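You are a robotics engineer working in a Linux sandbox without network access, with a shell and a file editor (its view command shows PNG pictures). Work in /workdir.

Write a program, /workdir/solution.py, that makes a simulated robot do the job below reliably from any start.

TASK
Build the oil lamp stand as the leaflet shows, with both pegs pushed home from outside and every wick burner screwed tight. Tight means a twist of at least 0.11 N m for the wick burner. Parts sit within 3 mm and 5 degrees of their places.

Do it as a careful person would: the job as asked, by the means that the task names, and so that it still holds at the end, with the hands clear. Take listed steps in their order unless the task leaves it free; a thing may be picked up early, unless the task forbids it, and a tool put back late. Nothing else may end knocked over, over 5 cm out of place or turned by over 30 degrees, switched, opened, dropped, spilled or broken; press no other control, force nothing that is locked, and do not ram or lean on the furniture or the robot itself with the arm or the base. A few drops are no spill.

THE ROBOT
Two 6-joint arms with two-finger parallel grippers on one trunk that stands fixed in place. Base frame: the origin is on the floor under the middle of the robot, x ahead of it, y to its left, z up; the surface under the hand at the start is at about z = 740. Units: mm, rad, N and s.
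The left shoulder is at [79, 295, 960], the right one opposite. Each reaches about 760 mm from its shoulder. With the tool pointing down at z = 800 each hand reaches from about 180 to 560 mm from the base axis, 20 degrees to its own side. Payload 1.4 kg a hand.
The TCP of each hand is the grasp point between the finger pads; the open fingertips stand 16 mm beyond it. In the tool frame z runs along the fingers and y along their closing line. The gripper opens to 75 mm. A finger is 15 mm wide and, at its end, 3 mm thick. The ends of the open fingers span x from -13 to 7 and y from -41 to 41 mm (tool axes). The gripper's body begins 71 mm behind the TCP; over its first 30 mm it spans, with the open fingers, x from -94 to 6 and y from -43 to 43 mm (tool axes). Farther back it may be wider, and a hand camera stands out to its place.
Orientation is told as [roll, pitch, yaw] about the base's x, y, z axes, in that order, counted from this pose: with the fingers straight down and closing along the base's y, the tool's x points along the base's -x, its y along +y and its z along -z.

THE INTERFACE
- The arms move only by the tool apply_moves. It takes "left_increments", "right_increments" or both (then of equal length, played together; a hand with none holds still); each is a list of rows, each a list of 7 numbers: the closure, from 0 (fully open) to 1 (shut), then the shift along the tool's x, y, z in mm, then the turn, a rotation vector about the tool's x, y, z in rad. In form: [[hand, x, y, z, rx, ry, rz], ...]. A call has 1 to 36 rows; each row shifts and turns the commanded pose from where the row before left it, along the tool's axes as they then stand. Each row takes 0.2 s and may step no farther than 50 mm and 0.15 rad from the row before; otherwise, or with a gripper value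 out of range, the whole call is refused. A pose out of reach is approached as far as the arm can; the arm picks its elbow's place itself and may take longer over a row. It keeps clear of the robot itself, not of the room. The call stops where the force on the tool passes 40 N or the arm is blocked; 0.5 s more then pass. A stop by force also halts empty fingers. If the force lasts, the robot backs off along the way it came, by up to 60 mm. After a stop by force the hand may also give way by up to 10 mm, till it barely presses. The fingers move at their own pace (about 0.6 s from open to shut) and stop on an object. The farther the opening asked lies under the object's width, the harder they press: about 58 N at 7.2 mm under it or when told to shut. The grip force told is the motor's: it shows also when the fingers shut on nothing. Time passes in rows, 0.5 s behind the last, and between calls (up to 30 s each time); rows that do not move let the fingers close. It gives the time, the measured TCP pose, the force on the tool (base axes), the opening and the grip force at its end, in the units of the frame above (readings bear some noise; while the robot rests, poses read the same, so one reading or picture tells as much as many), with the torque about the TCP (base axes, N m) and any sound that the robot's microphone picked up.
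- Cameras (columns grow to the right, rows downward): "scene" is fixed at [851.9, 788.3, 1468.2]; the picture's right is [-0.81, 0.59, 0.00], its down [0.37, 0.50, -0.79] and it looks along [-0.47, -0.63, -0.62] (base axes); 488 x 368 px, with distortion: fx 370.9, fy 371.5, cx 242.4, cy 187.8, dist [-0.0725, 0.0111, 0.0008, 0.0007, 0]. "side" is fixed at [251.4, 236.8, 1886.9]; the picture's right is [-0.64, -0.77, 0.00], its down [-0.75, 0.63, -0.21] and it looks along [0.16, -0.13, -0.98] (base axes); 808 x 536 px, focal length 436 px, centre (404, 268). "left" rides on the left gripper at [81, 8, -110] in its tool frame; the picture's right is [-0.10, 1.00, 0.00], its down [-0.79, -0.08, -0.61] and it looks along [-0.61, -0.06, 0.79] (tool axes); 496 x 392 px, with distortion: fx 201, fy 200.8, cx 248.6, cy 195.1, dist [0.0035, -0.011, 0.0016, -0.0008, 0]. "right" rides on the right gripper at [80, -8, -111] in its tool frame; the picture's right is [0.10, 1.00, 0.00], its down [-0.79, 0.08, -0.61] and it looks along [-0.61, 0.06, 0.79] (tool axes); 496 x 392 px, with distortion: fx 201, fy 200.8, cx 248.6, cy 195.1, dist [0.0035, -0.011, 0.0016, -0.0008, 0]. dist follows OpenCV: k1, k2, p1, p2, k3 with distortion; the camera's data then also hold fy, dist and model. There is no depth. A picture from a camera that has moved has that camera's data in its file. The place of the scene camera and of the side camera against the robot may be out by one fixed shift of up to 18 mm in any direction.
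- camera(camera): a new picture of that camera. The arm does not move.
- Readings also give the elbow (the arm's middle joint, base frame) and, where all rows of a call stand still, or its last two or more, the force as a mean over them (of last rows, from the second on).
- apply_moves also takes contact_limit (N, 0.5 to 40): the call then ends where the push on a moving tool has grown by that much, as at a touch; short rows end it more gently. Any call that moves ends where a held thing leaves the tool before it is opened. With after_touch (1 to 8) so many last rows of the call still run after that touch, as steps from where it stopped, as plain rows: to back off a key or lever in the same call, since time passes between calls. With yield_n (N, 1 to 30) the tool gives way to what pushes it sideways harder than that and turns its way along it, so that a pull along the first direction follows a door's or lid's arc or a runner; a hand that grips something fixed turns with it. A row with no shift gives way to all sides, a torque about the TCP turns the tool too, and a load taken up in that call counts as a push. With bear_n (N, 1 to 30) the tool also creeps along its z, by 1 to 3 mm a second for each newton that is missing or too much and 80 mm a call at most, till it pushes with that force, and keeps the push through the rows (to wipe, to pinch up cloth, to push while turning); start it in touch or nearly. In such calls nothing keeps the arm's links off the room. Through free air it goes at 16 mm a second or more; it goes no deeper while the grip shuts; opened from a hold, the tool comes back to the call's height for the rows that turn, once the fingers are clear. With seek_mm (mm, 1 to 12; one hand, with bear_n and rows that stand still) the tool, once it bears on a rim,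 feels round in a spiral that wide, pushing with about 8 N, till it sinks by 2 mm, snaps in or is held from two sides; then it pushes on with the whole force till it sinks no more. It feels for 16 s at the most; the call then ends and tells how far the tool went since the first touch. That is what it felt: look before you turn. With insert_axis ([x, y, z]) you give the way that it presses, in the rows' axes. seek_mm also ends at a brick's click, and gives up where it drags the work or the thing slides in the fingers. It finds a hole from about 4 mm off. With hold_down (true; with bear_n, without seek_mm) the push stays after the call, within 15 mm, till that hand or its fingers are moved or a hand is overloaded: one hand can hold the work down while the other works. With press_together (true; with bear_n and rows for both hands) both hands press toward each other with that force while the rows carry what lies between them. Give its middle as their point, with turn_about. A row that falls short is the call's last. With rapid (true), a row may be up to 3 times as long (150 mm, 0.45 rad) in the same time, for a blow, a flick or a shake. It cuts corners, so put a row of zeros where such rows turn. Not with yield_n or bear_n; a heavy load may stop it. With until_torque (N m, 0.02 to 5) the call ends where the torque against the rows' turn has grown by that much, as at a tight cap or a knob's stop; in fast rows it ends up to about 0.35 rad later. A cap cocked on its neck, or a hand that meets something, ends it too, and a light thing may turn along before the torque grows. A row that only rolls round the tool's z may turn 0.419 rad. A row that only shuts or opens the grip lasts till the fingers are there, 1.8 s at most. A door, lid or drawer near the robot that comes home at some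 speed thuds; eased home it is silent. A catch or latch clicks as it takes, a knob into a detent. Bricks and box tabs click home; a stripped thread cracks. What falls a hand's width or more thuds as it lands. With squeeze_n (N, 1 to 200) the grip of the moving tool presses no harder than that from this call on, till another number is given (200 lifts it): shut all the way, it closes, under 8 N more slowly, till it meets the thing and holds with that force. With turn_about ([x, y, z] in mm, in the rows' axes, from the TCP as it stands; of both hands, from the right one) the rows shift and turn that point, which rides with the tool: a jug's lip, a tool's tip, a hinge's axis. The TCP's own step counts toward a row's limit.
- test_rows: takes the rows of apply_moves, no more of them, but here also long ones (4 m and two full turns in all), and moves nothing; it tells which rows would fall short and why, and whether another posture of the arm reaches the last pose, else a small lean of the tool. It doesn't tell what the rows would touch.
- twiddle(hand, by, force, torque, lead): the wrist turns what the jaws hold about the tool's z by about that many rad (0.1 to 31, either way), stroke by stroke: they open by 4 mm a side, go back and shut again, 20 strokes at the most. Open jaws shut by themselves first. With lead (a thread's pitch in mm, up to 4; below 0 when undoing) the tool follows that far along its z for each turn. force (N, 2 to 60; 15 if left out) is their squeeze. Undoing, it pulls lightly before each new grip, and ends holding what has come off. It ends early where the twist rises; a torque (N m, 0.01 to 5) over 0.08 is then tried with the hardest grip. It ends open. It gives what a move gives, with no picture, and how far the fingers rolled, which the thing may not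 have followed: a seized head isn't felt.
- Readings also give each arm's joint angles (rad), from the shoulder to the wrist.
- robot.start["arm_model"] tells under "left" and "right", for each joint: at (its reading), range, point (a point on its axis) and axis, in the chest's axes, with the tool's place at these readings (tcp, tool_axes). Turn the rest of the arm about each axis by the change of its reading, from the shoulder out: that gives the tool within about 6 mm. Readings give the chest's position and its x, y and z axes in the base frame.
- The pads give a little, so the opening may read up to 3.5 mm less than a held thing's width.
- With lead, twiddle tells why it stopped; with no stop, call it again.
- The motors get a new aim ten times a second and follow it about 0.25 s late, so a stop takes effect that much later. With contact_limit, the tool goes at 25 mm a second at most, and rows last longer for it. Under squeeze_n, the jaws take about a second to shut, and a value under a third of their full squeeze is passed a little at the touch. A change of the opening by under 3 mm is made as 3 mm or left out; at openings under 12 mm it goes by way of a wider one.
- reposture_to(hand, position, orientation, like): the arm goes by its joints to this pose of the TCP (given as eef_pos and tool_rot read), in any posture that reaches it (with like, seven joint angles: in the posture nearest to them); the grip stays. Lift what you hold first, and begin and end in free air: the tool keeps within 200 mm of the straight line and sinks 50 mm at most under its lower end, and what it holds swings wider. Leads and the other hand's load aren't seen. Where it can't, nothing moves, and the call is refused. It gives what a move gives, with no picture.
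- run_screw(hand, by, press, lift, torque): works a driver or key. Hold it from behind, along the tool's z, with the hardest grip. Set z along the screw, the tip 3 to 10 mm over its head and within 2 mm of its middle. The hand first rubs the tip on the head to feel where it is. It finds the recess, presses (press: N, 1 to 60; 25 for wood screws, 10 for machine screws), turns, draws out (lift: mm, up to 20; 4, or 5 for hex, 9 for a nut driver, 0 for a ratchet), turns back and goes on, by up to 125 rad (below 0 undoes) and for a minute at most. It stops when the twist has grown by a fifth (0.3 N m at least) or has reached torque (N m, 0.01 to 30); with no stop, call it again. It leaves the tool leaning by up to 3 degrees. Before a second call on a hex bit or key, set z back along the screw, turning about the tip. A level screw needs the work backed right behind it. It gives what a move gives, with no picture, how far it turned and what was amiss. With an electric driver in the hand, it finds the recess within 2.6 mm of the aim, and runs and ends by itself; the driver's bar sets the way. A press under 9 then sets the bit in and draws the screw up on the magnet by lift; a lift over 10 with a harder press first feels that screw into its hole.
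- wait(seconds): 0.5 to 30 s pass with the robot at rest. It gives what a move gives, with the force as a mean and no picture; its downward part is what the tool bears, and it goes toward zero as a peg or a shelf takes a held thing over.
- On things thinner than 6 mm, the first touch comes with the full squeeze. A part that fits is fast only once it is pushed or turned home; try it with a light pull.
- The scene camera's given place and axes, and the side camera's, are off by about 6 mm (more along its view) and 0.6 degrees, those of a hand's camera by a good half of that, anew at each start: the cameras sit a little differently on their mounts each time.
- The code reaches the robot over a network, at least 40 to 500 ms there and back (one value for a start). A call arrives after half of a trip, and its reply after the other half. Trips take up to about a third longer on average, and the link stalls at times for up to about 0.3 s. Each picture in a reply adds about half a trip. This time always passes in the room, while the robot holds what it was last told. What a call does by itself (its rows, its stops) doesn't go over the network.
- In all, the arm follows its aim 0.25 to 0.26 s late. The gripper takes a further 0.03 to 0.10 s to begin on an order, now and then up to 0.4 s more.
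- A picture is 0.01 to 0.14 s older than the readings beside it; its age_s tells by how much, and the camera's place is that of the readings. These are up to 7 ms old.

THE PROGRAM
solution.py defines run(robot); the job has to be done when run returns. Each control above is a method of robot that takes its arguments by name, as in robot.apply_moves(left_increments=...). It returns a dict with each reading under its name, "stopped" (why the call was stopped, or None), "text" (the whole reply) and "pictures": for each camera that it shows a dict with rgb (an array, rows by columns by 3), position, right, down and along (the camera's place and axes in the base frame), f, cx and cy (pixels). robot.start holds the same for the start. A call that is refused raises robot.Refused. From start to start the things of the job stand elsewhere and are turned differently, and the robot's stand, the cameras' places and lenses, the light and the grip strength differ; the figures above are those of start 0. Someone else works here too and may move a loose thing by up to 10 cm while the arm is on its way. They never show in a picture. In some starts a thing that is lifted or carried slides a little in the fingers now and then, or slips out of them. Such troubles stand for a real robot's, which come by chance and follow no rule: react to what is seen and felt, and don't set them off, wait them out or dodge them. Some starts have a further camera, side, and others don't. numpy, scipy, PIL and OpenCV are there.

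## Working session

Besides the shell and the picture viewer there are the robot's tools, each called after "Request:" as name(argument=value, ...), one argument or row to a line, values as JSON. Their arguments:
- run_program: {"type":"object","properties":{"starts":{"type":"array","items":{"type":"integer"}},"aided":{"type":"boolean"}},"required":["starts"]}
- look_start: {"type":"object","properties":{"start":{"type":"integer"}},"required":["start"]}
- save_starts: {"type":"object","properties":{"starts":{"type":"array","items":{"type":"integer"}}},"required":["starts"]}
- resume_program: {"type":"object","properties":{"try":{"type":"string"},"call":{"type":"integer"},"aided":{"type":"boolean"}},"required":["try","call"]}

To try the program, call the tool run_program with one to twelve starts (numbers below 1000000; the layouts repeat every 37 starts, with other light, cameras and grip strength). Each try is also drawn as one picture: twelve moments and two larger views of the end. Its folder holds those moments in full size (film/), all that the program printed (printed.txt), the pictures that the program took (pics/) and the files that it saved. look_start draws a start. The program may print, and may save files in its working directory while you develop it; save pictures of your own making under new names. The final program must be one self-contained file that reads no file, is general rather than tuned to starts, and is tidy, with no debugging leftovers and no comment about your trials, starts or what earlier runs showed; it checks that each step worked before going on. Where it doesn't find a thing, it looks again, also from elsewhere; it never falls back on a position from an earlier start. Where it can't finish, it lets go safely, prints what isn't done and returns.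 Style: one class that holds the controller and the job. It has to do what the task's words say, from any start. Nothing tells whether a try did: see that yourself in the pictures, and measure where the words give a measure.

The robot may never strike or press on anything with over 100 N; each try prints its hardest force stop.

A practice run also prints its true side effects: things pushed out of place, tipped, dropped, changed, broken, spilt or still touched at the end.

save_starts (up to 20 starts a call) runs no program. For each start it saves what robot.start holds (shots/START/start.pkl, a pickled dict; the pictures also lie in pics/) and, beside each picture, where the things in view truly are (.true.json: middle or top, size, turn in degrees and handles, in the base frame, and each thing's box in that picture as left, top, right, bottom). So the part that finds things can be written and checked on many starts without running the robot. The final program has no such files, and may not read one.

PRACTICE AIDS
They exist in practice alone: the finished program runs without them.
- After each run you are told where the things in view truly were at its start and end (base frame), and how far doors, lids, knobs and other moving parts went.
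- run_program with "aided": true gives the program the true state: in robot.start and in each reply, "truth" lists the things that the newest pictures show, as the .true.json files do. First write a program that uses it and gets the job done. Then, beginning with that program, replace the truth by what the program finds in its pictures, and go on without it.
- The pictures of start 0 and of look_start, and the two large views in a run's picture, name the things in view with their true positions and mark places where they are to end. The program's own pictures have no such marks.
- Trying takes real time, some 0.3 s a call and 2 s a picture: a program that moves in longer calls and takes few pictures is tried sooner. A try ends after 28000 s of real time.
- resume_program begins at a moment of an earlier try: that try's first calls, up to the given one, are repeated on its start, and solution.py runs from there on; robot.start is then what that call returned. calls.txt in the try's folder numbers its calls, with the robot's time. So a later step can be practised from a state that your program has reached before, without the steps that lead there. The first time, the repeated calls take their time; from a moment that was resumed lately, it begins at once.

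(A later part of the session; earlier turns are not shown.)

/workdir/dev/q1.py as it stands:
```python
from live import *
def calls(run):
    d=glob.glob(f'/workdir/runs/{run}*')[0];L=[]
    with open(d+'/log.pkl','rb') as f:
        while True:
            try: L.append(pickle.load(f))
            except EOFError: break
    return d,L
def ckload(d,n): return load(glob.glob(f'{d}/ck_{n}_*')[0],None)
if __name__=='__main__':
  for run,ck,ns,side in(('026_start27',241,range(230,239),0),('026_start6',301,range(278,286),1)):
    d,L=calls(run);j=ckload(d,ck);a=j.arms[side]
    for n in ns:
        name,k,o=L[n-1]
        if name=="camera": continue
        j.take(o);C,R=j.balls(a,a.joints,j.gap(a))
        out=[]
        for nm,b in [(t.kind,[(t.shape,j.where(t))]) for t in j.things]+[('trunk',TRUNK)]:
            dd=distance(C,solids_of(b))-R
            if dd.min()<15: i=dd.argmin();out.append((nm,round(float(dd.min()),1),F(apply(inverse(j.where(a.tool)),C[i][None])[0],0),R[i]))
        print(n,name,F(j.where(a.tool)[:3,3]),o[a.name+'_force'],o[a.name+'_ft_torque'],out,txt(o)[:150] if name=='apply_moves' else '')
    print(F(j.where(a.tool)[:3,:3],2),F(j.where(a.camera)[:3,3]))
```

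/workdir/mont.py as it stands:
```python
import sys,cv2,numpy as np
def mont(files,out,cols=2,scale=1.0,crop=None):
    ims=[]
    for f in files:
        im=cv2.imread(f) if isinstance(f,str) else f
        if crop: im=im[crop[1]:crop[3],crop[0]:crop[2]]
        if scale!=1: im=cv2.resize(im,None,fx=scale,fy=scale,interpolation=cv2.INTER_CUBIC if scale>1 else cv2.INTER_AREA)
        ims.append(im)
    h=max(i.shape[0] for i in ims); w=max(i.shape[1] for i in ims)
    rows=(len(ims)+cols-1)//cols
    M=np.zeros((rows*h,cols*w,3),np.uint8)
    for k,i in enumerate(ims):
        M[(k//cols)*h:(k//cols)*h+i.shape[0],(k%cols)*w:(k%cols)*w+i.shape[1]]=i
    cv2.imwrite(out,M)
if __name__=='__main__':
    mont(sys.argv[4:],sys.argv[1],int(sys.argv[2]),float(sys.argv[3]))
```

```bash
cd /workdir && sed -n 1,330p src/f_job.py
```

```text
    # ------------------------------------------------------------ putting parts into their seats

    def offset(self, thing, seat):
        """How a part is shifted and turned from its seat, in the seat's axes."""
        step = difference(inverse(self.seat_pose(seat)) @ self.where(thing), np.eye(4))
        if thing.kind in ROUND:
            step[3:] = np.cross(Z, (inverse(self.seat_pose(seat)) @ self.where(thing))[:3, 2])
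        return step

    def in_place(self, thing, seat, short):
        """Whether a part is in its seat. There only the finial is still free to stand askew."""
        step = self.offset(thing, seat)
        step[2] -= np.clip(step[2], 0, short)
        return (np.hypot(*step[:2]) < 3 + seat.play and abs(step[2]) < 3.5
                and np.linalg.norm(step[3:]) < np.radians(3.5 if thing.kind == "finial" else 7))

    def sink(self, arm, seat, height, lift=0.0):
        """Moves the carried part along its way in. It is centred only where the seat does not guide it."""
        axes, offset = self.seat_pose(seat)[:3, :3], self.offset(arm.load, seat)[:3]
        way = axes @ (height * Z - offset * [seat.play > 1, seat.play > 1, 1])
        if lift:
            way[2] += lift + max(-(axes @ offset)[2], 0)
        self.glide(arm, shift(way) @ self.where(arm.tool), pace=6, learn=False)

    def feel_round(self, arm, seat, depth):
        """Slides the carried part over the rim of its seat in a spiral, till it drops in."""
        touch = self.offset(arm.load, seat)[2]
        for inner in (1.0, 2.5, 4.0):
            angles, radii = np.linspace(0, 6 * np.pi, 33), np.linspace(inner, inner + 1.5, 33)
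            points = np.column_stack([radii * np.cos(angles), radii * np.sin(angles), np.full(33, touch - 3.5)])
            way = self.through(arm, self.carrying(arm, self.seat_pose(seat) @ shift(points)))
            self.send([(arm, self.with_lead(arm, way[1:]))])
            if self.offset(arm.load, seat)[2] < touch - min(depth, 2):
                return

    def check_stand(self, arm):
        """Makes sure that the stand was seen in the last view, or is in one more."""
        base, *parts = self.stand()
        if not any(map(self.found, [base, *parts])) and not self.sight(arm, base, self.sliding(base, 5, 0.02)):
            self.loosen(base, self.sliding(base, 15, 0.05))
            base.trusted = bool(parts)
            raise Setback("the stand is not where it was")

    def enter(self, arm, seat):
        """Brings the carried part into the mouth of its seat, by sight and by touch."""
        thing, depth = arm.load, min((seat.rim - seat.short) / 2, 3) + 0.75 * seat.give
        for attempt in range(12):
            aside = shift(np.r_[self.random.normal(0, 0.3 * (attempt > 1) * np.sqrt(attempt), 2), 0])
            arm.in_doubt |= attempt % 3 == 2
            self.align(arm, lambda: self.seat_pose(seat, seat.rim + 4) @ aside, 0.8, rounds=3)
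            self.check_stand(arm)
            tap = self.seat_pose(seat, seat.rim - 6 - seat.give) @ aside
            self.glide(arm, self.carrying(arm, tap), pace=5, learn=False)
            if attempt % 2 and seat.kind != "burner" and self.offset(thing, seat)[2] > seat.rim - depth:
                self.feel_round(arm, seat, depth)
                self.sink(arm, seat, seat.rim - 6 - seat.give)
            self.loosen(seat.on.thing, spread([0.3, 0.3, 0.05], 0.002))
            self.check_load(arm)
            if self.offset(thing, seat)[2] < seat.rim - depth:
                if self.go_home(arm, seat):
                    return
                arm.in_doubt = True
            self.sink(arm, seat, seat.rim + 4)
        raise Setback("the %s does not find its seat" % seat.kind)

    def go_home(self, arm, seat):
        """Moves the carried part on into its seat; tells whether it got there."""
        if seat.kind == "peg":
            return self.slide_home(arm, seat)
        if seat.kind == "finial":  # a hard push beside the hole would swivel it in the fingers
            self.sink(arm, seat, seat.rim - 10)
            if self.offset(arm.load, seat)[2] > seat.rim / 2:
                return False
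        for force in (0, 6, 11):
            if force:
                self.press([(arm, -force * self.seat_pose(seat)[:3, 2], self.where(arm.load)[:3, 3])])
            self.sink(arm, seat, seat.short - 3)
            step = self.offset(arm.load, seat)
            if step[2] < seat.short + 1.2:
                return True
            if np.hypot(*step[:2]) > 4.5 + seat.play:
                return False
        return step[2] < seat.short + (2.5 if seat.short else 4)

    def slide_home(self, arm, seat):
        """Slides a peg in as far as the fingers let it, and holds it up so that its head clears the rail."""
        for lift in (1.5, 2.5, 3.5):
            self.sink(arm, seat, seat.short - 3, lift)
            if self.offset(arm.load, seat)[2] > seat.short + 5:
                self.press([(arm, -6 * self.seat_pose(seat)[:3, 2], self.where(arm.load)[:3, 3])])
                self.sink(arm, seat, seat.short - 3, lift)
            left = self.offset(arm.load, seat)[2] - seat.short
            if left < 0.5 or left > 6:
                break
            if lift < 3:
                self.sink(arm, seat, seat.short + 6)
        return left < 4.5

    def insert(self, arm, seat):
        thing = arm.load
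        over = seat.rim + (34 if seat.kind == "chimney" else 18)
        for height in (over, over - 10):
            tool = self.carrying(arm, self.seat_pose(seat, height))
            if np.isfinite(self.reach(arm, tool)).all():
                break
        self.travel(arm, tool)
        thing.way_out = (seat.rim - seat.short + 10) * self.seat_pose(seat)[:3, 2]
        arm.in_doubt |= seat.kind in ("post", "finial") and tool[2, 2] < -0.7  # its camera sees them end on
        self.enter(arm, seat)
        self.release(arm, seat.on.thing)
        self.confirm(thing, seat)

    def confirm(self, thing, seat):
        """Counts a part as seated if it is seen in its seat, which from then on holds it true."""
        seat.tries += 1
        short, supports = {"peg": min(8 + 3 * seat.tries, 20), "burner": 7}.get(seat.kind, 0), []
        if seat.kind == "finial":
            self.see_heading(thing)
        for _ in range(3):
            if self.found(thing) and self.in_place(thing, seat, short):
                break
            self.loosen(thing, spread(1, 0.02))
            view = self.peek(self.where(thing)[:3, 3] + 20 * Z)
            if view and not self.found(thing):
                self.measure(view, thing, spread(3, 0.06))
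            supports += [thing.seen.support] if thing.seen else []
        if max(supports, default=1) < 0.42:
            self.lose(thing)
            raise Setback("the %s did not stay in its seat" % thing.kind)
        if not self.in_place(thing, seat, short):
            raise Setback("the %s does not sit right" % thing.kind)
        seat.thing, thing.seat, seat.done = thing, seat, not short
        axes = twice(self.seat_pose(seat)[:3, :3])
        information = axes @ np.linalg.inv(spread(
            [seat.play, seat.play, 0.3 + 3 * short], [0.005 + short / 800] * 2 + [1])) @ axes.T
        self.update(self.relative(thing, seat.on.thing)[1], information,
                    -information @ axes @ self.offset(thing, seat))

    def see_heading(self, finial):
        """Looks closely at the crescent, aslant from either side, where any turn of it shows."""
        frame = self.where(finial)
        self.loosen(finial, turn_doubt(Z, 0.15))
        for side in (1, -1):
            self.peek(apply(frame, 160 * Z[None])[0], 120,
                      lambda sight: 400 * np.hypot(sight @ frame[:3, 0] - 0.55 * side, sight[2] - 0.55))

    def carry_out(self, move):
        self.pick(move)
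        if move.end.seat:
            self.insert(move.arm, move.end.seat)
        else:
            self.set_down(move.arm, move.end.frame)

    # ------------------------------------------------------------ the rail, in both hands

    def rail_grips(self, rail, seat, bodies):
        """For each arm, a grip on its own end of the rail; None if there is no such pair."""
        options, pairs = [[], []], []
        for arm, holds in zip(self.arms, options):
            end = int(self.where(rail)[1, 0] * arm.side > 0)
            costs = (self.rate(arm, "rail", self.where(rail), bodies, 8)
                     + self.rate(arm, "rail", self.seat_pose(seat), bodies, 8, (seat.rim + 14) * Z))[:, end]
            for index in np.argsort(costs)[:min(np.isfinite(costs).sum(), 12)]:
                frame = SYMMETRIES["rail"][end] @ GRIPS["rail"][index].frame
                tools = self.where(rail) @ frame @ shift([[0, 0, 0], [0, 0, -STANDOFF]])
                centres, radii = self.balls(arm, self.reach(arm, tools), OPENING)
                holds.append(Record(arm=arm, frame=frame, width=GRIPS["rail"][index].width, cost=costs[index],
                                    centres=np.concatenate(centres), radii=np.tile(radii, 2)))
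        for one, two in itertools.product(*options):
            room = (np.linalg.norm(one.centres[:, None] - two.centres, axis=2) - one.radii[:, None] - two.radii).min()
            if room > 25:
                pairs.append((one.cost + two.cost + 60 / room, one, two))
        return min(pairs, key=lambda pair: pair[0])[1:] if pairs else None

    def pinches(self):
        return np.array([apply(self.where(arm.tool), PINCH[None])[0] for arm in self.arms])

    def move_rail(self, rail, *frames, pace=12.0):
        """Takes the rail through some poses with both hands, and looks where it got to."""
        start, before = self.where(rail), self.pinches()
        way = np.concatenate([between(*leg) for leg in zip((start, *frames), frames)])
        try:
            self.follow([(arm, self.through(arm, way @ inverse(start) @ self.where(arm.tool)))
                         for arm in self.arms], pace, learn=False)
        finally:
            after = self.pinches()
            turn = np.cross(unit(before[0] - before[1]), unit(after[0] - after[1]))
            rail.frame = shift(after.mean(0)) @ spin(turn) @ shift(-before.mean(0)) @ rail.frame
            size = min(0.3 + np.abs(after - before).max() / 30, 2.5)
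            self.loosen(rail, spread(size, np.array([1, 4, 1]) * size / 200))
        if not all(map(self.holds, self.arms)):
            raise Setback("the rail slipped out")
        if not any([self.sight(arm, rail, spread(4, 0.04)) for arm in self.arms]):
            raise Setback("the rail is not seen in the hands")

    def rail_ends(self, rail, seat):
        """How far the rail's two holes are from their places."""
        holes = np.array([-X, X]) * POST_AT
        return apply(inverse(self.seat_pose(seat)) @ self.where(rail), holes) - holes

    def thread_rail(self, rail, seat):
        """Brings the rail's holes over both tenons."""
        for attempt in range(8):
            aside = shift(np.r_[self.random.normal(0, 0.25 * np.sqrt(attempt), 2), 0])
            for _ in range(4):
                self.move_rail(rail, self.seat_pose(seat, seat.rim + 3) @ aside)
                if np.abs(self.rail_ends(rail, seat) - aside[:3, 3])[:, :2].max() < 0.7:
                    break
            self.move_rail(rail, self.seat_pose(seat, seat.rim - 6) @ aside, pace=5)
            if self.rail_ends(rail, seat)[:, 2].max() < seat.rim - 3:
                return
        raise Setback("the rail does not find the tenons")

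    def let_rail_go(self):
        self.fingers(self.arms, min(max(arm.width for arm in self.arms) + 14, OPENING))
        for arm in self.arms:
            self.relax(arm)
        for arm in self.arms:
            self.back_off(arm)

    def in_the_rails_way(self, way, holds):
        """A loose part that the rail or a hand would touch as the rail goes through these poses."""
        things, skin = self.loose(), apply(way[4:], SHAPES["rail"].skin).reshape(-1, 3)
        rooms = [[distance(skin, solids_of([(thing.shape, self.where(thing))])).min() - 6 for thing in things]]
        for hold in holds:
            tools = np.concatenate([way @ hold.frame, way[[0, -1]] @ hold.frame @ shift(-STANDOFF * Z)])
            rooms.append(self.rooms(things, hold.arm, tools, hold.width + 16))
        return things[np.min(rooms, 0).argmin()] if np.min(rooms, initial=2) < 2 else None

    def fit_rail(self, rail, seat):
        if self.where(rail)[:3, 0] @ self.seat_pose(seat)[:3, 0] < 0:
            rail.frame = rail.frame @ SYMMETRIES["rail"][1]
        holds = (self.rail_grips(rail, seat, self.bodies(rail))
                 or self.rail_grips(rail, seat, self.bodies(rail, *self.loose())))
        if not holds:
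            raise Setback("no grips reach the rail")
        origin, over = self.where(rail), self.seat_pose(seat, seat.rim + 14)
        raised = shift((over[2, 3] - origin[2, 3]) * Z) @ origin
        way = np.concatenate([[origin], between(origin, raised), between(raised, over), [self.seat_pose(seat)]])
        if blocker := self.in_the_rails_way(way, holds):
            self.carry_out(self.clearing(blocker))
            return
        for hold in holds:
            self.approach(hold.arm, rail, hold.frame, min(hold.width + 16, OPENING), alone=hold is holds[0])
        self.shut_on(self.arms, rail, [hold.width for hold in holds])
        for arm in self.arms:
            arm.width = self.gap(arm)
        origin = self.where(rail)
        try:
            self.move_rail(rail, shift(20 * Z) @ origin)
            self.move_rail(rail, raised, over, pace=20)
            self.thread_rail(rail, seat)
            for height in (20, 5, -3):
                self.move_rail(rail, self.seat_pose(seat, height), pace=8)
        except Setback:
            with contextlib.suppress(Setback):
                lifted = shift((over[2, 3] - self.where(rail)[2, 3]) * Z) @ self.where(rail)
                away = np.linalg.norm((self.where(rail) - origin)[:2, 3]) > 20
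                self.move_rail(rail, *[lifted, raised] * int(away), origin)
            self.let_rail_go()
            self.lose(rail)
            raise
        self.attach(rail, seat.on.thing)
        self.loosen(rail, spread(1, 0.003))
        self.let_rail_go()
        for arm in self.arms:
            self.sight(arm, rail, spread(3, 0.02))
        self.confirm(rail, seat)

    # ------------------------------------------------------------ pegs and burners

    def squeeze_pegs(self, pushers):
        """Pushes both pegs, harder as they stop short; tells how far they are left from home."""
        force, left = 4, 20.0
        for _ in range(12):
            before = self.pinches()
            self.press([(each.arm, -force * each.out, point + 4 * self.where(each.arm.tool)[:3, 2])
                        for each, point in zip(pushers, before)])
            closer = np.linalg.norm(before[0] - before[1]) - np.linalg.norm(np.subtract(*self.pinches()))
            felt = np.mean([self.miss(each.arm, self.seat_pose(each.seat) @ each.frame)[:3] @ -each.out
                            for each in pushers])
            if felt < -4:  # a fingertip has slid off
                break
            left, force = felt, force + 3 * (closer < 1.5)
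            if force > min((7 if left < 1.5 else 13) + 4 * self.peg_pushes, 25):
                break
        return left

    def pusher(self, arm, seat, *ignored):
        """How an arm best pushes a peg; None if it cannot."""
        frame = self.seat_pose(seat)
        costs = self.rate(arm, "push", frame, self.bodies(seat.thing, *ignored), 1, 28 * frame[:3, 2])
        if np.isinf(costs.min()):
            return None
        index, turn = np.unravel_index(costs.argmin(), costs.shape)
        return Record(arm=arm, seat=seat, out=frame[:3, 2], frame=SYMMETRIES["push"][turn] @ GRIPS["push"][index].frame)

    def push_pegs(self, seats):
        """Pushes both pegs home at once, so that each hand holds the stand against the other."""
        seats = sorted(seats, key=lambda seat: -self.seat_pose(seat)[1, 3])
        pushers = [self.pusher(arm, seat) for arm, seat in zip(self.arms, seats)]
        if None in pushers:
            movable, index = list(filter(self.within_reach, self.loose())), pushers.index(None)
            if not (each := self.pusher(self.arms[index], seats[index], *movable)):
                raise Setback("no finger reaches the end of a peg")
            tools = self.seat_pose(each.seat) @ shift([0 * Z, 28 * Z]) @ each.frame
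            tools = np.concatenate([tools, tools[:1] @ shift(-STANDOFF * Z)])
            return self.carry_out(self.clearing(movable[self.rooms(movable, each.arm, tools, 2).argmin()]))
        for each in pushers:
            self.travel(each.arm, self.where(each.seat.thing) @ shift(12 * Z) @ each.frame, 0, alone=each is pushers[0])
            for away in (4, 0):
                self.look(each.arm)
                tool = self.seat_pose(each.seat, self.offset(each.seat.thing, each.seat)[2] + away) @ each.frame
                self.glide(each.arm, tool, pace=6)
                self.settle(each.arm, tool, 1.5, tries=2)
        left = self.squeeze_pegs(pushers)
        self.loosen(self.steps[0][0].thing, spread([1, 3, 0], [0, 0, 0.005]))
        for each in pushers:
            peg = each.seat.thing
            height = np.clip(left, 0, max(self.offset(peg, each.seat)[2], 0))
            self.assume(peg, peg.parent, each.seat.frame @ shift(height * Z), spread(0.4, 0.015))
            self.loosen(peg, shift_doubt(each.out, 3))
            self.relax(each.arm)
            self.glide(each.arm, shift(15 * each.out) @ self.where(each.arm.tool) @ shift(-25 * Z))
        for each in pushers:
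            self.inspect_peg(each.seat, (3.5 if left < 1.5 else 1.5) + self.peg_pushes / 2)
        self.peg_pushes += 1
        if not all(seat.done for seat in seats):
            raise Setback("a peg is not home yet")
```

```bash
cd /workdir && sed -n 331,520p src/f_job.py
```

```text
    def inspect_peg(self, seat, tolerance):
        """Looks from the side how far a peg is in. One whose head is caught on the rail counts as loose."""
        peg, out, misses = seat.thing, self.seat_pose(seat)[:3, 2], 0
        for _ in range(4):
            view = self.peek(self.where(peg)[:3, 3] + 40 * out, 140, lambda sight: 400 * abs(sight @ out))
            if view and (self.found(peg) or self.measure(view, peg, shift_doubt(out, 8) + spread(0.5, 0.02))):
                break
            misses += self.amiss(peg)
        else:
            if misses > 1:
                return self.lose(peg)
        height = self.offset(peg, seat)[2]
        seat.done = height < tolerance
        if height > seat.short + 0.5:
            self.unseat(peg)

    def screwing_grip(self, burner):
        """The arm, the grip and the two headings between which a burner is best turned."""
        options, frame = [], shift(self.seat_pose(burner.seat)[:3, 3])
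        for arm in self.arms:
            costs = np.maximum(*(self.rate(arm, "burner", shift(height * Z) @ frame, self.bodies(burner), 6)
                                 for height in (0, burner.seat.short)))
            for count in range(2, 10):
                spans = np.mean([np.roll(costs, -step, 1) for step in range(count + 1)], 0) + 24 / count
                index, first = np.unravel_index(spans.argmin(), spans.shape)
                options.append((spans.min(), arm, GRIPS["burner"][index], first * np.pi / 12, count * np.pi / 12))
        cost, arm, grip, low, span = min(options, key=lambda each: each[0])
        if np.isinf(cost):
            raise Setback("no grip can turn a burner")
        return arm, grip, low + span, low

    def stroke(self, arm, tools, force, point):
        """Turns the gripped burner while bearing down, which keeps its lamp still.

        Gives the twist at the end, or None if the robot stopped on the way.
        """
        tools = tools[np.r_[0, 0, 0, :len(tools), -1, -1, -1]]
        way = self.through(arm, tools)[1:]
        wrenches = np.column_stack([np.tile(-Z, (len(way), 1)), np.cross(Z, point - tools[:, :3, 3])])
        bends = force * np.einsum("nw,nwj->nj", wrenches, jacobian(arm.side, self.true_joints(arm, way))) / STIFFNESS
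        lag = np.linalg.norm((forward(arm.side, way + bends) - forward(arm.side, way))[:, :3, 3], axis=1).max()
        shares = ramp(np.arange(len(way)), -1, 2) * min(MOST_LAG / lag, 1)
        if self.send([(arm, self.with_lead(arm, way) + shares[:, None] * bends)]):
            return None
        twist = self.reading[arm.name + "_ft_torque"][2]
        self.send([(arm, np.linspace(arm.aim, arm.joints + arm.lead.mean(0), 4)[1:])])
        return twist

    def screw(self, seat):
        """Turns a burner down to its stop, and on till the twist is there or its lamp has long turned along."""
        burner, lamp = seat.thing, seat.on.thing
        arm, grip, high, low = self.screwing_grip(burner)

        def at(heading):
            centre = self.seat_pose(seat, self.offset(burner, seat)[2])[:3, 3]
            return shift(centre) @ spin(np.asarray(heading)[..., None] * Z) @ grip.frame

        self.travel(arm, at(high) @ shift(-STANDOFF * Z), grip.width + 12)
        self.sight(arm, burner, spread(2, 0.02))
        self.settle(arm, at(high) @ shift(-STANDOFF * Z), 3, tries=1)
        self.glide(arm, at(high))
        headings, limit, stops = np.linspace(high, low, int((high - low) / 0.11) + 2), seat.turned + 45, 0
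        while seat.turned < limit and stops < 3:
            self.sight(arm, burner, spread([0.5, 0.5, 2], 0.02))
            self.settle(arm, at(high), 1.0, shift(PINCH), tries=3)
            height, start = self.offset(burner, seat)[2], self.where(arm.tool)
            at_stop = height < 0.5 + 2 * ramp(seat.turned, 22, 42)
            self.fingers([arm], 0, squeeze_n=50)
            if not -5 < self.gap(arm) - grip.width < 3:
                raise Setback("the fingers missed a burner")
            force = (11 if seat.turned < 1.5 else 26 if at_stop else 18) - 3 * stops
            twist = self.stroke(arm, at(headings), force, self.where(burner)[:3, 3])
            angle = -difference(self.where(arm.tool), start)[5]
            self.fingers([arm], grip.width + 12)
            seat.turned, stops = seat.turned + angle, stops + (twist is None)
            seat.beyond += angle * (at_stop and twist is not None)
            burner.frame = shift(-np.clip(angle * PITCH / (2 * np.pi), 0, max(height, 0)) * Z) @ burner.frame
            self.loosen(burner, spread([0.1, 0.1, 0.5], [0.003, 0.003, 0]))
            self.loosen(lamp, spread([0.4, 0.4, 0.05], [0.004, 0.004, 0]))
            seat.done = seat.beyond > (3 if twist and twist > 0.2 else 10)
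            if seat.done:
                break
            self.follow([(arm, self.through(arm, at(headings[::-1])))], 30)
        self.glide(arm, at(low if seat.done else high) @ shift(-STANDOFF * Z))
        if not seat.done:
            raise Setback("a burner does not get tight")

    # ------------------------------------------------------------ the job

    def rescue(self, step):
        """A move aside for a later part that the growing stand would shut in, if there is one."""
        fixed = self.bodies(*self.loose(), *self.loose("rail"))
        for index in range(self.steps.index(step) + 1, len(self.steps)):
            kinds = {seat.kind for seat in self.steps[index]}
            for thing in [thing for thing in self.loose() if thing.kind in kinds]:
                if self.start_of(thing, fixed + self.planned(self.steps[:index + 1])).best.min() > 10:
                    with contextlib.suppress(Setback):
                        return self.next_move([thing], [])
        return None

    def advance(self, step):
        """Does the next thing that a step of the leaflet needs."""
        free = [seat for seat in step if not seat.thing]
        placed = [seat for seat in step if seat.thing and not seat.done]
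        things = self.loose(*{seat.kind for seat in free})
        things = [thing for thing in things if thing.parent] or things  # one that sits badly goes first
        if placed and placed[0].kind == "burner":
            self.screw(placed[0])
        elif not free:
            self.push_pegs(step)
        elif not things:
            raise Setback("the %s is not found" % free[0].kind)
        elif free[0].kind == "base":
            free[0].thing, things[0].seat, free[0].done = things[0], free[0], True
        elif len(free) == len(step) and (move := self.rescue(step)):
            self.carry_out(move)
        elif free[0].kind == "rail":
            self.fit_rail(things[0], free[0])
        elif things[0].parent and not self.within_reach(things[0]):
            self.confirm(things[0], min(free, key=lambda seat: np.linalg.norm(self.offset(things[0], seat)[:3])))
        else:
            self.carry_out(self.next_move(things, free))

    def let_go(self, arm):
        """Frees a hand after a setback; what it still holds goes back to where it came from."""
        if arm.load and not self.holds(arm):
            self.lose(arm.load)
            arm.load = None
        self.relax(arm)
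        if arm.load:
            with contextlib.suppress(Setback):
                self.draw_out(arm)
            self.put_back(arm)
        elif not arm.parked:
            if self.reading[arm.name + "_finger_force"] > 3:
                self.fingers([arm], self.gap(arm) + 12)
            with contextlib.suppress(Setback):
                self.back_off(arm)

    def recover(self):
        if self.upset:
            self.mishaps += [self.where(arm.tool) for arm in self.arms if not arm.parked]
            for arm in self.arms:
                self.let_go(arm)
        self.upset = False
        for _ in self.hunt():
            pass
        self.note_clutter(self.heights)

    def build(self):
        """Works on the first unfinished step till none is left, or one fails too often."""
        setbacks = [0] * len(self.steps)
        for _ in range(150):
            undone = [index for index, step in enumerate(self.steps) if not all(seat.done for seat in step)]
            if not undone or setbacks[undone[0]] > 11:
                return
            try:
                if not self.mapped:
                    self.survey()
                if self.upset or self.missing():
                    self.recover()
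                self.advance(next(step for step in self.steps if not all(seat.done for seat in step)))
            except Exception as setback:  # whatever it was, the hands are freed and the step is tried anew
                print("Setback:", setback)
                setbacks[undone[0]] += 1
                self.upset = True

    def finish(self):
        """Leaves the hands empty and clear, and tells what is not done."""
        for arm in self.arms:
            with contextlib.suppress(Setback, self.robot.Refused):
                if self.upset:
                    self.let_go(arm)
                self.park(arm)
        undone = [seat.kind for seat in self.seats() if not seat.done]
        print("Not done: " + ", ".join(undone) if undone else "The lamp stand is built.")


def run(robot):
    job = LampStand(robot)
    job.build()
    job.finish()
```

```bash
cd /workdir && cat dev/live.py && cat dev/rp.py && cat m.sh && grep -v "  look\|  relax\| CK " runs/035_start174/ev.txt | tail -60
```

```text
from dbg import *
import os,glob,traceback,functools
LIMIT=3000;JOBFILE=LampStand.build.__code__.co_filename;JOBEND=LampStand.finish.__code__.co_firstlineno+12
class Live(LampStand):
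    def ev(s,*t):
        with open('ev.txt','a') as f: print(f"{s.robot.n+s.__dict__.get('n0',0):4d} {s.reading['clock']:6.1f}",*t,file=f)
    def setback(s,e):
        s.ev('SETBACK',type(e).__name__,str(e)[:200],'>'.join(f.name for f in traceback.extract_tb(e.__traceback__) if f.lineno<JOBEND and f.filename==JOBFILE))
        if not isinstance(e,Setback): s.ev(traceback.format_exc())
    def nm(s,t): return t.kind+str(F(s.where(t)[:3,3],0))
    def look(s,a,picture=None):
        v=super().look(a,picture)
        if not s.__dict__.get('mapping'):
            n=s.robot.n+s.__dict__.get('n0',0);who=[f.name for f in traceback.extract_stack()[:-1] if f.lineno<JOBEND and f.filename==JOBFILE][-3:]
            os.makedirs('o',exist_ok=True);cv2.imwrite(f'o/{n}.jpg',overlay(s,v,2,label=f'{n} {a.name} '+'>'.join(who)),[1,80])
            L=a.load;x=''
            if L: x=f' load {L.kind} '+(f'sup{L.seen.support:.2f} n{L.seen.count} col{L.seen.colour:.2f} w{L.seen.weakest:.2f} step{F(L.seen.step*[1,1,1,57,57,57])}' if L.seen else 'unseen')
            s.ev('  look',a.name[0],'>'.join(who[-2:]),f'{v.found}/{v.amiss}',[f'{t.kind}:{t.seen.support:.2f}/{t.seen.colour:.2f}/{t.seen.weakest:.2f}/b{t.seen.bare:.1f}' for t in s.things if s.amiss(t)] or '',x)
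        return v
    def take(s,r):
        if r['stopped']: s.ev('  STOP',r['stopped'],txt(r)[:160])
        if s.__dict__.get('first',0) is None: s.first=[r[a.name+'_force'] for a in s.arms if not a.parked]
        return super().take(r)
    def relax(s,a):
        s.ev('  relax',a.name[0],sys._getframe(1).f_code.co_name,F((a.aim-a.joints)*1e3,0));super().relax(a)
    def map_out(s,t):
        s.mapping=True;v=super().map_out(t);s.mapping=False;s.ev('map',np.sum([(q.found,q.amiss) for q in v],0));return v
    def measure(s,v,t,doubt=0):
        c=sys._getframe(1).f_code.co_name;r=super().measure(v,t,doubt)
        if c=='check_load': s.ev('  SLID',t.kind,F(t.seen.step[:3]),round(t.seen.support,2))
        return r
    def witness(s,a):
        t=a.load;b=t.frame
        try: super().witness(a)
        finally: s.ev('  WITNESS',t.kind,D(t.frame@shift(20*Z),b@shift(20*Z)))
    def track(s,v):
        super().track(v)
        if sys._getframe(1).f_code.co_name=='witness':
            n=s.robot.n+s.__dict__.get('n0',0);cv2.imwrite(f'o/{n}.jpg',overlay(s,v,2,label=f'{n} witness'),[1,80]);t=s.other(v.arm).load
            s.ev('  wit',t.seen and f'{t.seen.good} sup{t.seen.support:.2f} n{t.seen.count} w{t.seen.weakest:.2f}')
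    def squeeze_pegs(s,p):
        s.pushers=p
        try: r=super().squeeze_pegs(p)
        finally: s.pushers=None
        s.ev('  left',round(r,1));return r
    def reverse(s,v,t):
        b=t.frame;super().reverse(v,t)
        if t.frame is not b: s.ev('  REVERSED',s.nm(t),round(t.votes))
    def stroke(s,a,tools,f,p):
        L=sys._getframe(1).f_locals;z=s.pinches()[a.side<0];s.first=None;tw=super().stroke(a,tools,f,p)
        s.ev(f'  stroke h{L["height"]:.2f} f{f} tw{tw} turned{L["seat"].turned:.1f} beyond{L["seat"].beyond:.1f} F{s.first} d{F(s.pinches()[a.side<0]-z)}');return tw
    def survey(s):
        super().survey();s.ev('survey',len(s.things),'missing',s.missing())
        if not s.missing(): pickle.dump((s.table_top,s.heights,[(t.kind,s.where(t)) for t in s.things]),open('lay.pkl','wb'))
    def ck(s):
        n=s.robot.n+s.__dict__.get('n0',0);d={k:v for k,v in vars(s).items() if k not in('robot','clutter')};d['n0']=n
        pickle.dump(d,open(f'ck_{n}_{s.reading["clock"]:.2f}.pkl','wb'));s.ev('CK',n)
    def advance(s,step):
        if s.robot.n>LIMIT: raise KeyboardInterrupt('limit')
        s.ck();t0=time.process_time()
        try: super().advance(step)
        except Exception as e:
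            s.setback(e);raise
    def carry_out(s,m):
        g=s.where(m.thing)@m.turn@m.grip;e=m.end.frame@m.grip;tl=lambda g:round(np.degrees(np.arccos(-g[2,2])))
        s.ev('MOVE',s.nm(m.thing),m.arm.name,'->','seat' if m.end.seat else 'stop',F(m.end.frame[:3,3],0),'w',m.width,'tilt',tl(g),tl(e));super().carry_out(m)
    def shut_on(s,arms,t,w):
        try: super().shut_on(arms,t,w)
        finally: s.ev('  shut',[s.gap(a) for a in arms],w)
    def O(s,t,seat): return F(s.offset(t,seat)*[1,1,1,57.3,57.3,57.3])
    def sink(s,a,seat,h,lift=0):
        b=s.O(a.load,seat);super().sink(a,seat,h,lift);s.ev('  sink',h,lift,b,s.O(a.load,seat),s.reading[a.name+'_force'])
    def feel_round(s,a,seat,d):
        b=s.O(a.load,seat);super().feel_round(a,seat,d);s.ev('  feel',b,s.O(a.load,seat))
    def enter(s,a,seat):
        s.cur=seat
        try: super().enter(a,seat)
        finally: s.cur=None
    def glide(s,a,tool,pace=12.,learn=True):
        c=s.__dict__.get('cur');b=c and pace==5 and s.O(a.load,c)
        super().glide(a,tool,pace,learn)
        if b: s.ev('  tap rim',c.rim,b[:3],s.O(a.load,c),'up',round(s.seat_pose(c)[2,0]))
    def confirm(s,t,seat):
        b=s.O(t,seat)
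        try: super().confirm(t,seat)
        finally: s.ev('  confirm',t.kind,b,s.O(t,seat))
    def move_rail(s,rail,*fr,**k):
        super().move_rail(rail,*fr,**k);s.ev('  rail',F(s.rail_ends(rail,s.steps[2][0])),s.O(rail,s.steps[2][0])[3],[s.reading[a.name+'_force'] for a in s.arms])
    def press(s,p):
        b=[s.where(a.tool) for a,_,_ in p];super().press(p)
        s.ev('  press',[(round(np.linalg.norm(f)),F((s.where(a.tool)-q)[:3,3]@unit(f))) for (a,f,_),q in zip(p,b)],[F(s.miss(e.arm,s.seat_pose(e.seat)@e.frame)[:3]@-e.out) for e in s.__dict__.get('pushers') or []])
    def push_pegs(s,seats):
        s.ev('PUSH',[s.O(q.thing,q) for q in seats])
        try: super().push_pegs(seats)
        finally: s.ev('  pushed',[s.O(q.thing,q) for q in seats])
    def screw(s,seat): s.ev('SCREW',s.nm(seat.thing));super().screw(seat)
    def screwing_grip(s,b):
        r=super().screwing_grip(b);s.ev('  grip',r[0].name,'tilt',round(np.degrees(np.arccos(-r[1].frame[2,2]))),F(r[2:],2));return r
    def rescue(s,step):
        m=super().rescue(step)
        if m: s.ev('RESCUE')
        return m
    def fit_rail(s,*a): s.ev('RAIL');super().fit_rail(*a)
    def lose(s,t): s.ev('  LOSE',s.nm(t),sys._getframe(1).f_code.co_name);super().lose(t)
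    def recover(s):
        s.ev('RECOVER')
        try: super().recover()
        except Exception as e:
            s.setback(e);raise
        s.ev('  missing',s.missing())
class Un(pickle.Unpickler):
    def find_class(s,m,n): return Record if n=='Record' else super().find_class(m,n)
def unpick(p): return Un(open(p,'rb')).load()
import types
Record.__module__='jobrec';sys.modules['jobrec']=types.SimpleNamespace(Record=Record)
def load(path,robot,cls=Live):
    j=cls.__new__(cls);j.__dict__.update(unpick(path));j.robot=robot
    for t in j.things: t.shape=SHAPES[t.kind];t.seen=None;vars(t).setdefault('way_out',LIFT)
    for q,n in zip(j.seats(),[q for st in leaflet() for q in st]): vars(q).update({k:v for k,v in vars(n).items() if k not in('on','thing','done') and(k not in('tries','turned','beyond') or k not in vars(q))})
    for k,v in dict(mapped=True,mishaps=[],peg_pushes=0,losses=[]).items(): vars(j).setdefault(k,v)
    for a in j.arms: vars(a).setdefault('in_doubt',False)
    j.note_clutter(j.heights);return j
def run(robot,cls=Live):
    c=robot.start['clock']
    if c>0:
        P=glob.glob(f'/workdir/runs/*_start{startno()}*/ck_*_*.*.pkl');P=[p for p in P if abs(float(p[:-4].split('_')[-1])-c)<12]
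        p=min(P,key=lambda p:np.abs(np.subtract(*[r['left_eef_pos']+r['right_eef_pos'] for r in(unpick(p)['reading'],robot.start)])).sum())
        j=load(p,Tap(robot),cls);j.ev('resumed',p)
    else: j=cls(Tap(robot))
    try: j.build();j.finish()
    except BaseException: j.ev(traceback.format_exc());print(traceback.format_exc()[-600:])
    j.ev('END',[q.kind for q in j.seats() if not q.done]);j.ck()
"""replays a recorded run against the present code (as long as the calls are of the same kinds)"""
from q1 import *
import tempfile
class Done(Exception): pass
class Replay:
    class Refused(Exception): pass
    def __init__(s,run,n,stop):
        s.d,s.L=calls(run);s.base=0
        ev=open(s.d+'/ev.txt').readline()
        if 'resumed' in ev: s.base=int(ev.split()[0])
        s.i,s.stop,s.n=n,stop,0
        P=[p for p in sorted(glob.glob(s.d+'/pics/*.png'),key=lambda p:int(os.path.basename(p).split('_')[0]))]
        I=[i+1+s.base for i,l in enumerate(s.L) if l[0]=='camera'];s.P=dict(zip(I,P[-len(I):]))
    def reply(s,i):
        name,k,o=s.L[i-1-s.base];o=dict(o)
        if name=='camera':
            c=k['camera'];o['pictures']={c:dict(o['pictures'][c],rgb=rgb(s.P[i]))}
        return name,k,o
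    def __getattr__(s,name):
        if name.startswith('__'): raise AttributeError(name)
        def f(**k):
            s.i+=1;s.n+=1
            if s.i>s.stop: raise Done()
            nm,_,o=s.reply(s.i)
            if nm!=name: print('DIVERGED at',s.i,name,'was',nm);raise Done()
            return o
        return f
def replay(run,stop,cls=Live,start=None):
    d=glob.glob(f'/workdir/runs/{run}*')[0]
    n,p=max((int(p.split('ck_')[1].split('_')[0]),p) for p in glob.glob(d+'/ck_*') if int(p.split('ck_')[1].split('_')[0])<=(start or stop-1))
    os.makedirs('/tmp/rp_start'+d.split('start')[-1],exist_ok=True);os.chdir('/tmp/rp_start'+d.split('start')[-1]);os.system('rm -rf ev.txt o ck_*')
    j=load(p,Replay(run,n,stop),cls)
    try: j.build()
    except Done: pass
    return j
#!/bin/bash
# m.sh RUN cols scale call...
d=$(ls -d runs/$1* | head -1); c=$2; s=$3; shift 3; f=(); for n in "$@"; do f+=("$d/o/$n.jpg"); done
python mont.py v/m.png $c $s "${f[@]}"
  File "solution.py", line 1388, in relax
    orientation=Rotation.from_matrix((tool @ DOWN)[:3, :3]).as_euler("xyz").tolist()))
                ~~~~~~~~~~~~~~~~~~~~^^^^^^^^^^^^^^^^^^^^^^^
  File "scipy/spatial/transform/_rotation.pyx", line 1159, in scipy.spatial.transform._rotation.Rotation.from_matrix
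    u, s, vh = gufunc(a, signature=signature)
               ~~~~~~^^^^^^^^^^^^^^^^^^^^^^^^
    raise LinAlgError("SVD did not converge")
numpy.linalg.LinAlgError: SVD did not converge

 144  287.6 RECOVER
 144  287.6 SETBACK LinAlgError SVD did not converge recover>let_go>relax
 144  287.6 Traceback (most recent call last):
  File "solution.py", line 2520, in recover
    try: super().recover()
         ~~~~~~~~~~~~~~~^^
  File "solution.py", line 2348, in recover
    self.let_go(arm)
    ~~~~~~~~~~~^^^^^
  File "solution.py", line 2333, in let_go
    self.relax(arm)
    ~~~~~~~~~~^^^^^
  File "solution.py", line 2438, in relax
                                                                                        ~~~~~~~~~~~~~^^^
  File "solution.py", line 1388, in relax
    orientation=Rotation.from_matrix((tool @ DOWN)[:3, :3]).as_euler("xyz").tolist()))
                ~~~~~~~~~~~~~~~~~~~~^^^^^^^^^^^^^^^^^^^^^^^
  File "scipy/spatial/transform/_rotation.pyx", line 1159, in scipy.spatial.transform._rotation.Rotation.from_matrix
    u, s, vh = gufunc(a, signature=signature)
               ~~~~~~^^^^^^^^^^^^^^^^^^^^^^^^
    raise LinAlgError("SVD did not converge")
numpy.linalg.LinAlgError: SVD did not converge

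 144  287.6 Traceback (most recent call last):
  File "solution.py", line 2543, in run
    try: j.build();j.finish()
                   ~~~~~~~~^^
  File "solution.py", line 2377, in finish
    self.let_go(arm)
    ~~~~~~~~~~~^^^^^
  File "solution.py", line 2333, in let_go
    self.relax(arm)
    ~~~~~~~~~~^^^^^
  File "solution.py", line 2438, in relax
                                                                                        ~~~~~~~~~~~~~^^^
  File "solution.py", line 1388, in relax
    orientation=Rotation.from_matrix((tool @ DOWN)[:3, :3]).as_euler("xyz").tolist()))
                ~~~~~~~~~~~~~~~~~~~~^^^^^^^^^^^^^^^^^^^^^^^
  File "scipy/spatial/transform/_rotation.pyx", line 1159, in scipy.spatial.transform._rotation.Rotation.from_matrix
    u, s, vh = gufunc(a, signature=signature)
               ~~~~~~^^^^^^^^^^^^^^^^^^^^^^^^
    raise LinAlgError("SVD did not converge")
numpy.linalg.LinAlgError: SVD did not converge

 144  287.6 END ['post', 'rail', 'peg', 'peg', 'green', 'yellow', 'yellow', 'green', 'burner', 'burner', 'burner', 'burner', 'chimney', 'chimney', 'chimney', 'chimney', 'finial']
```

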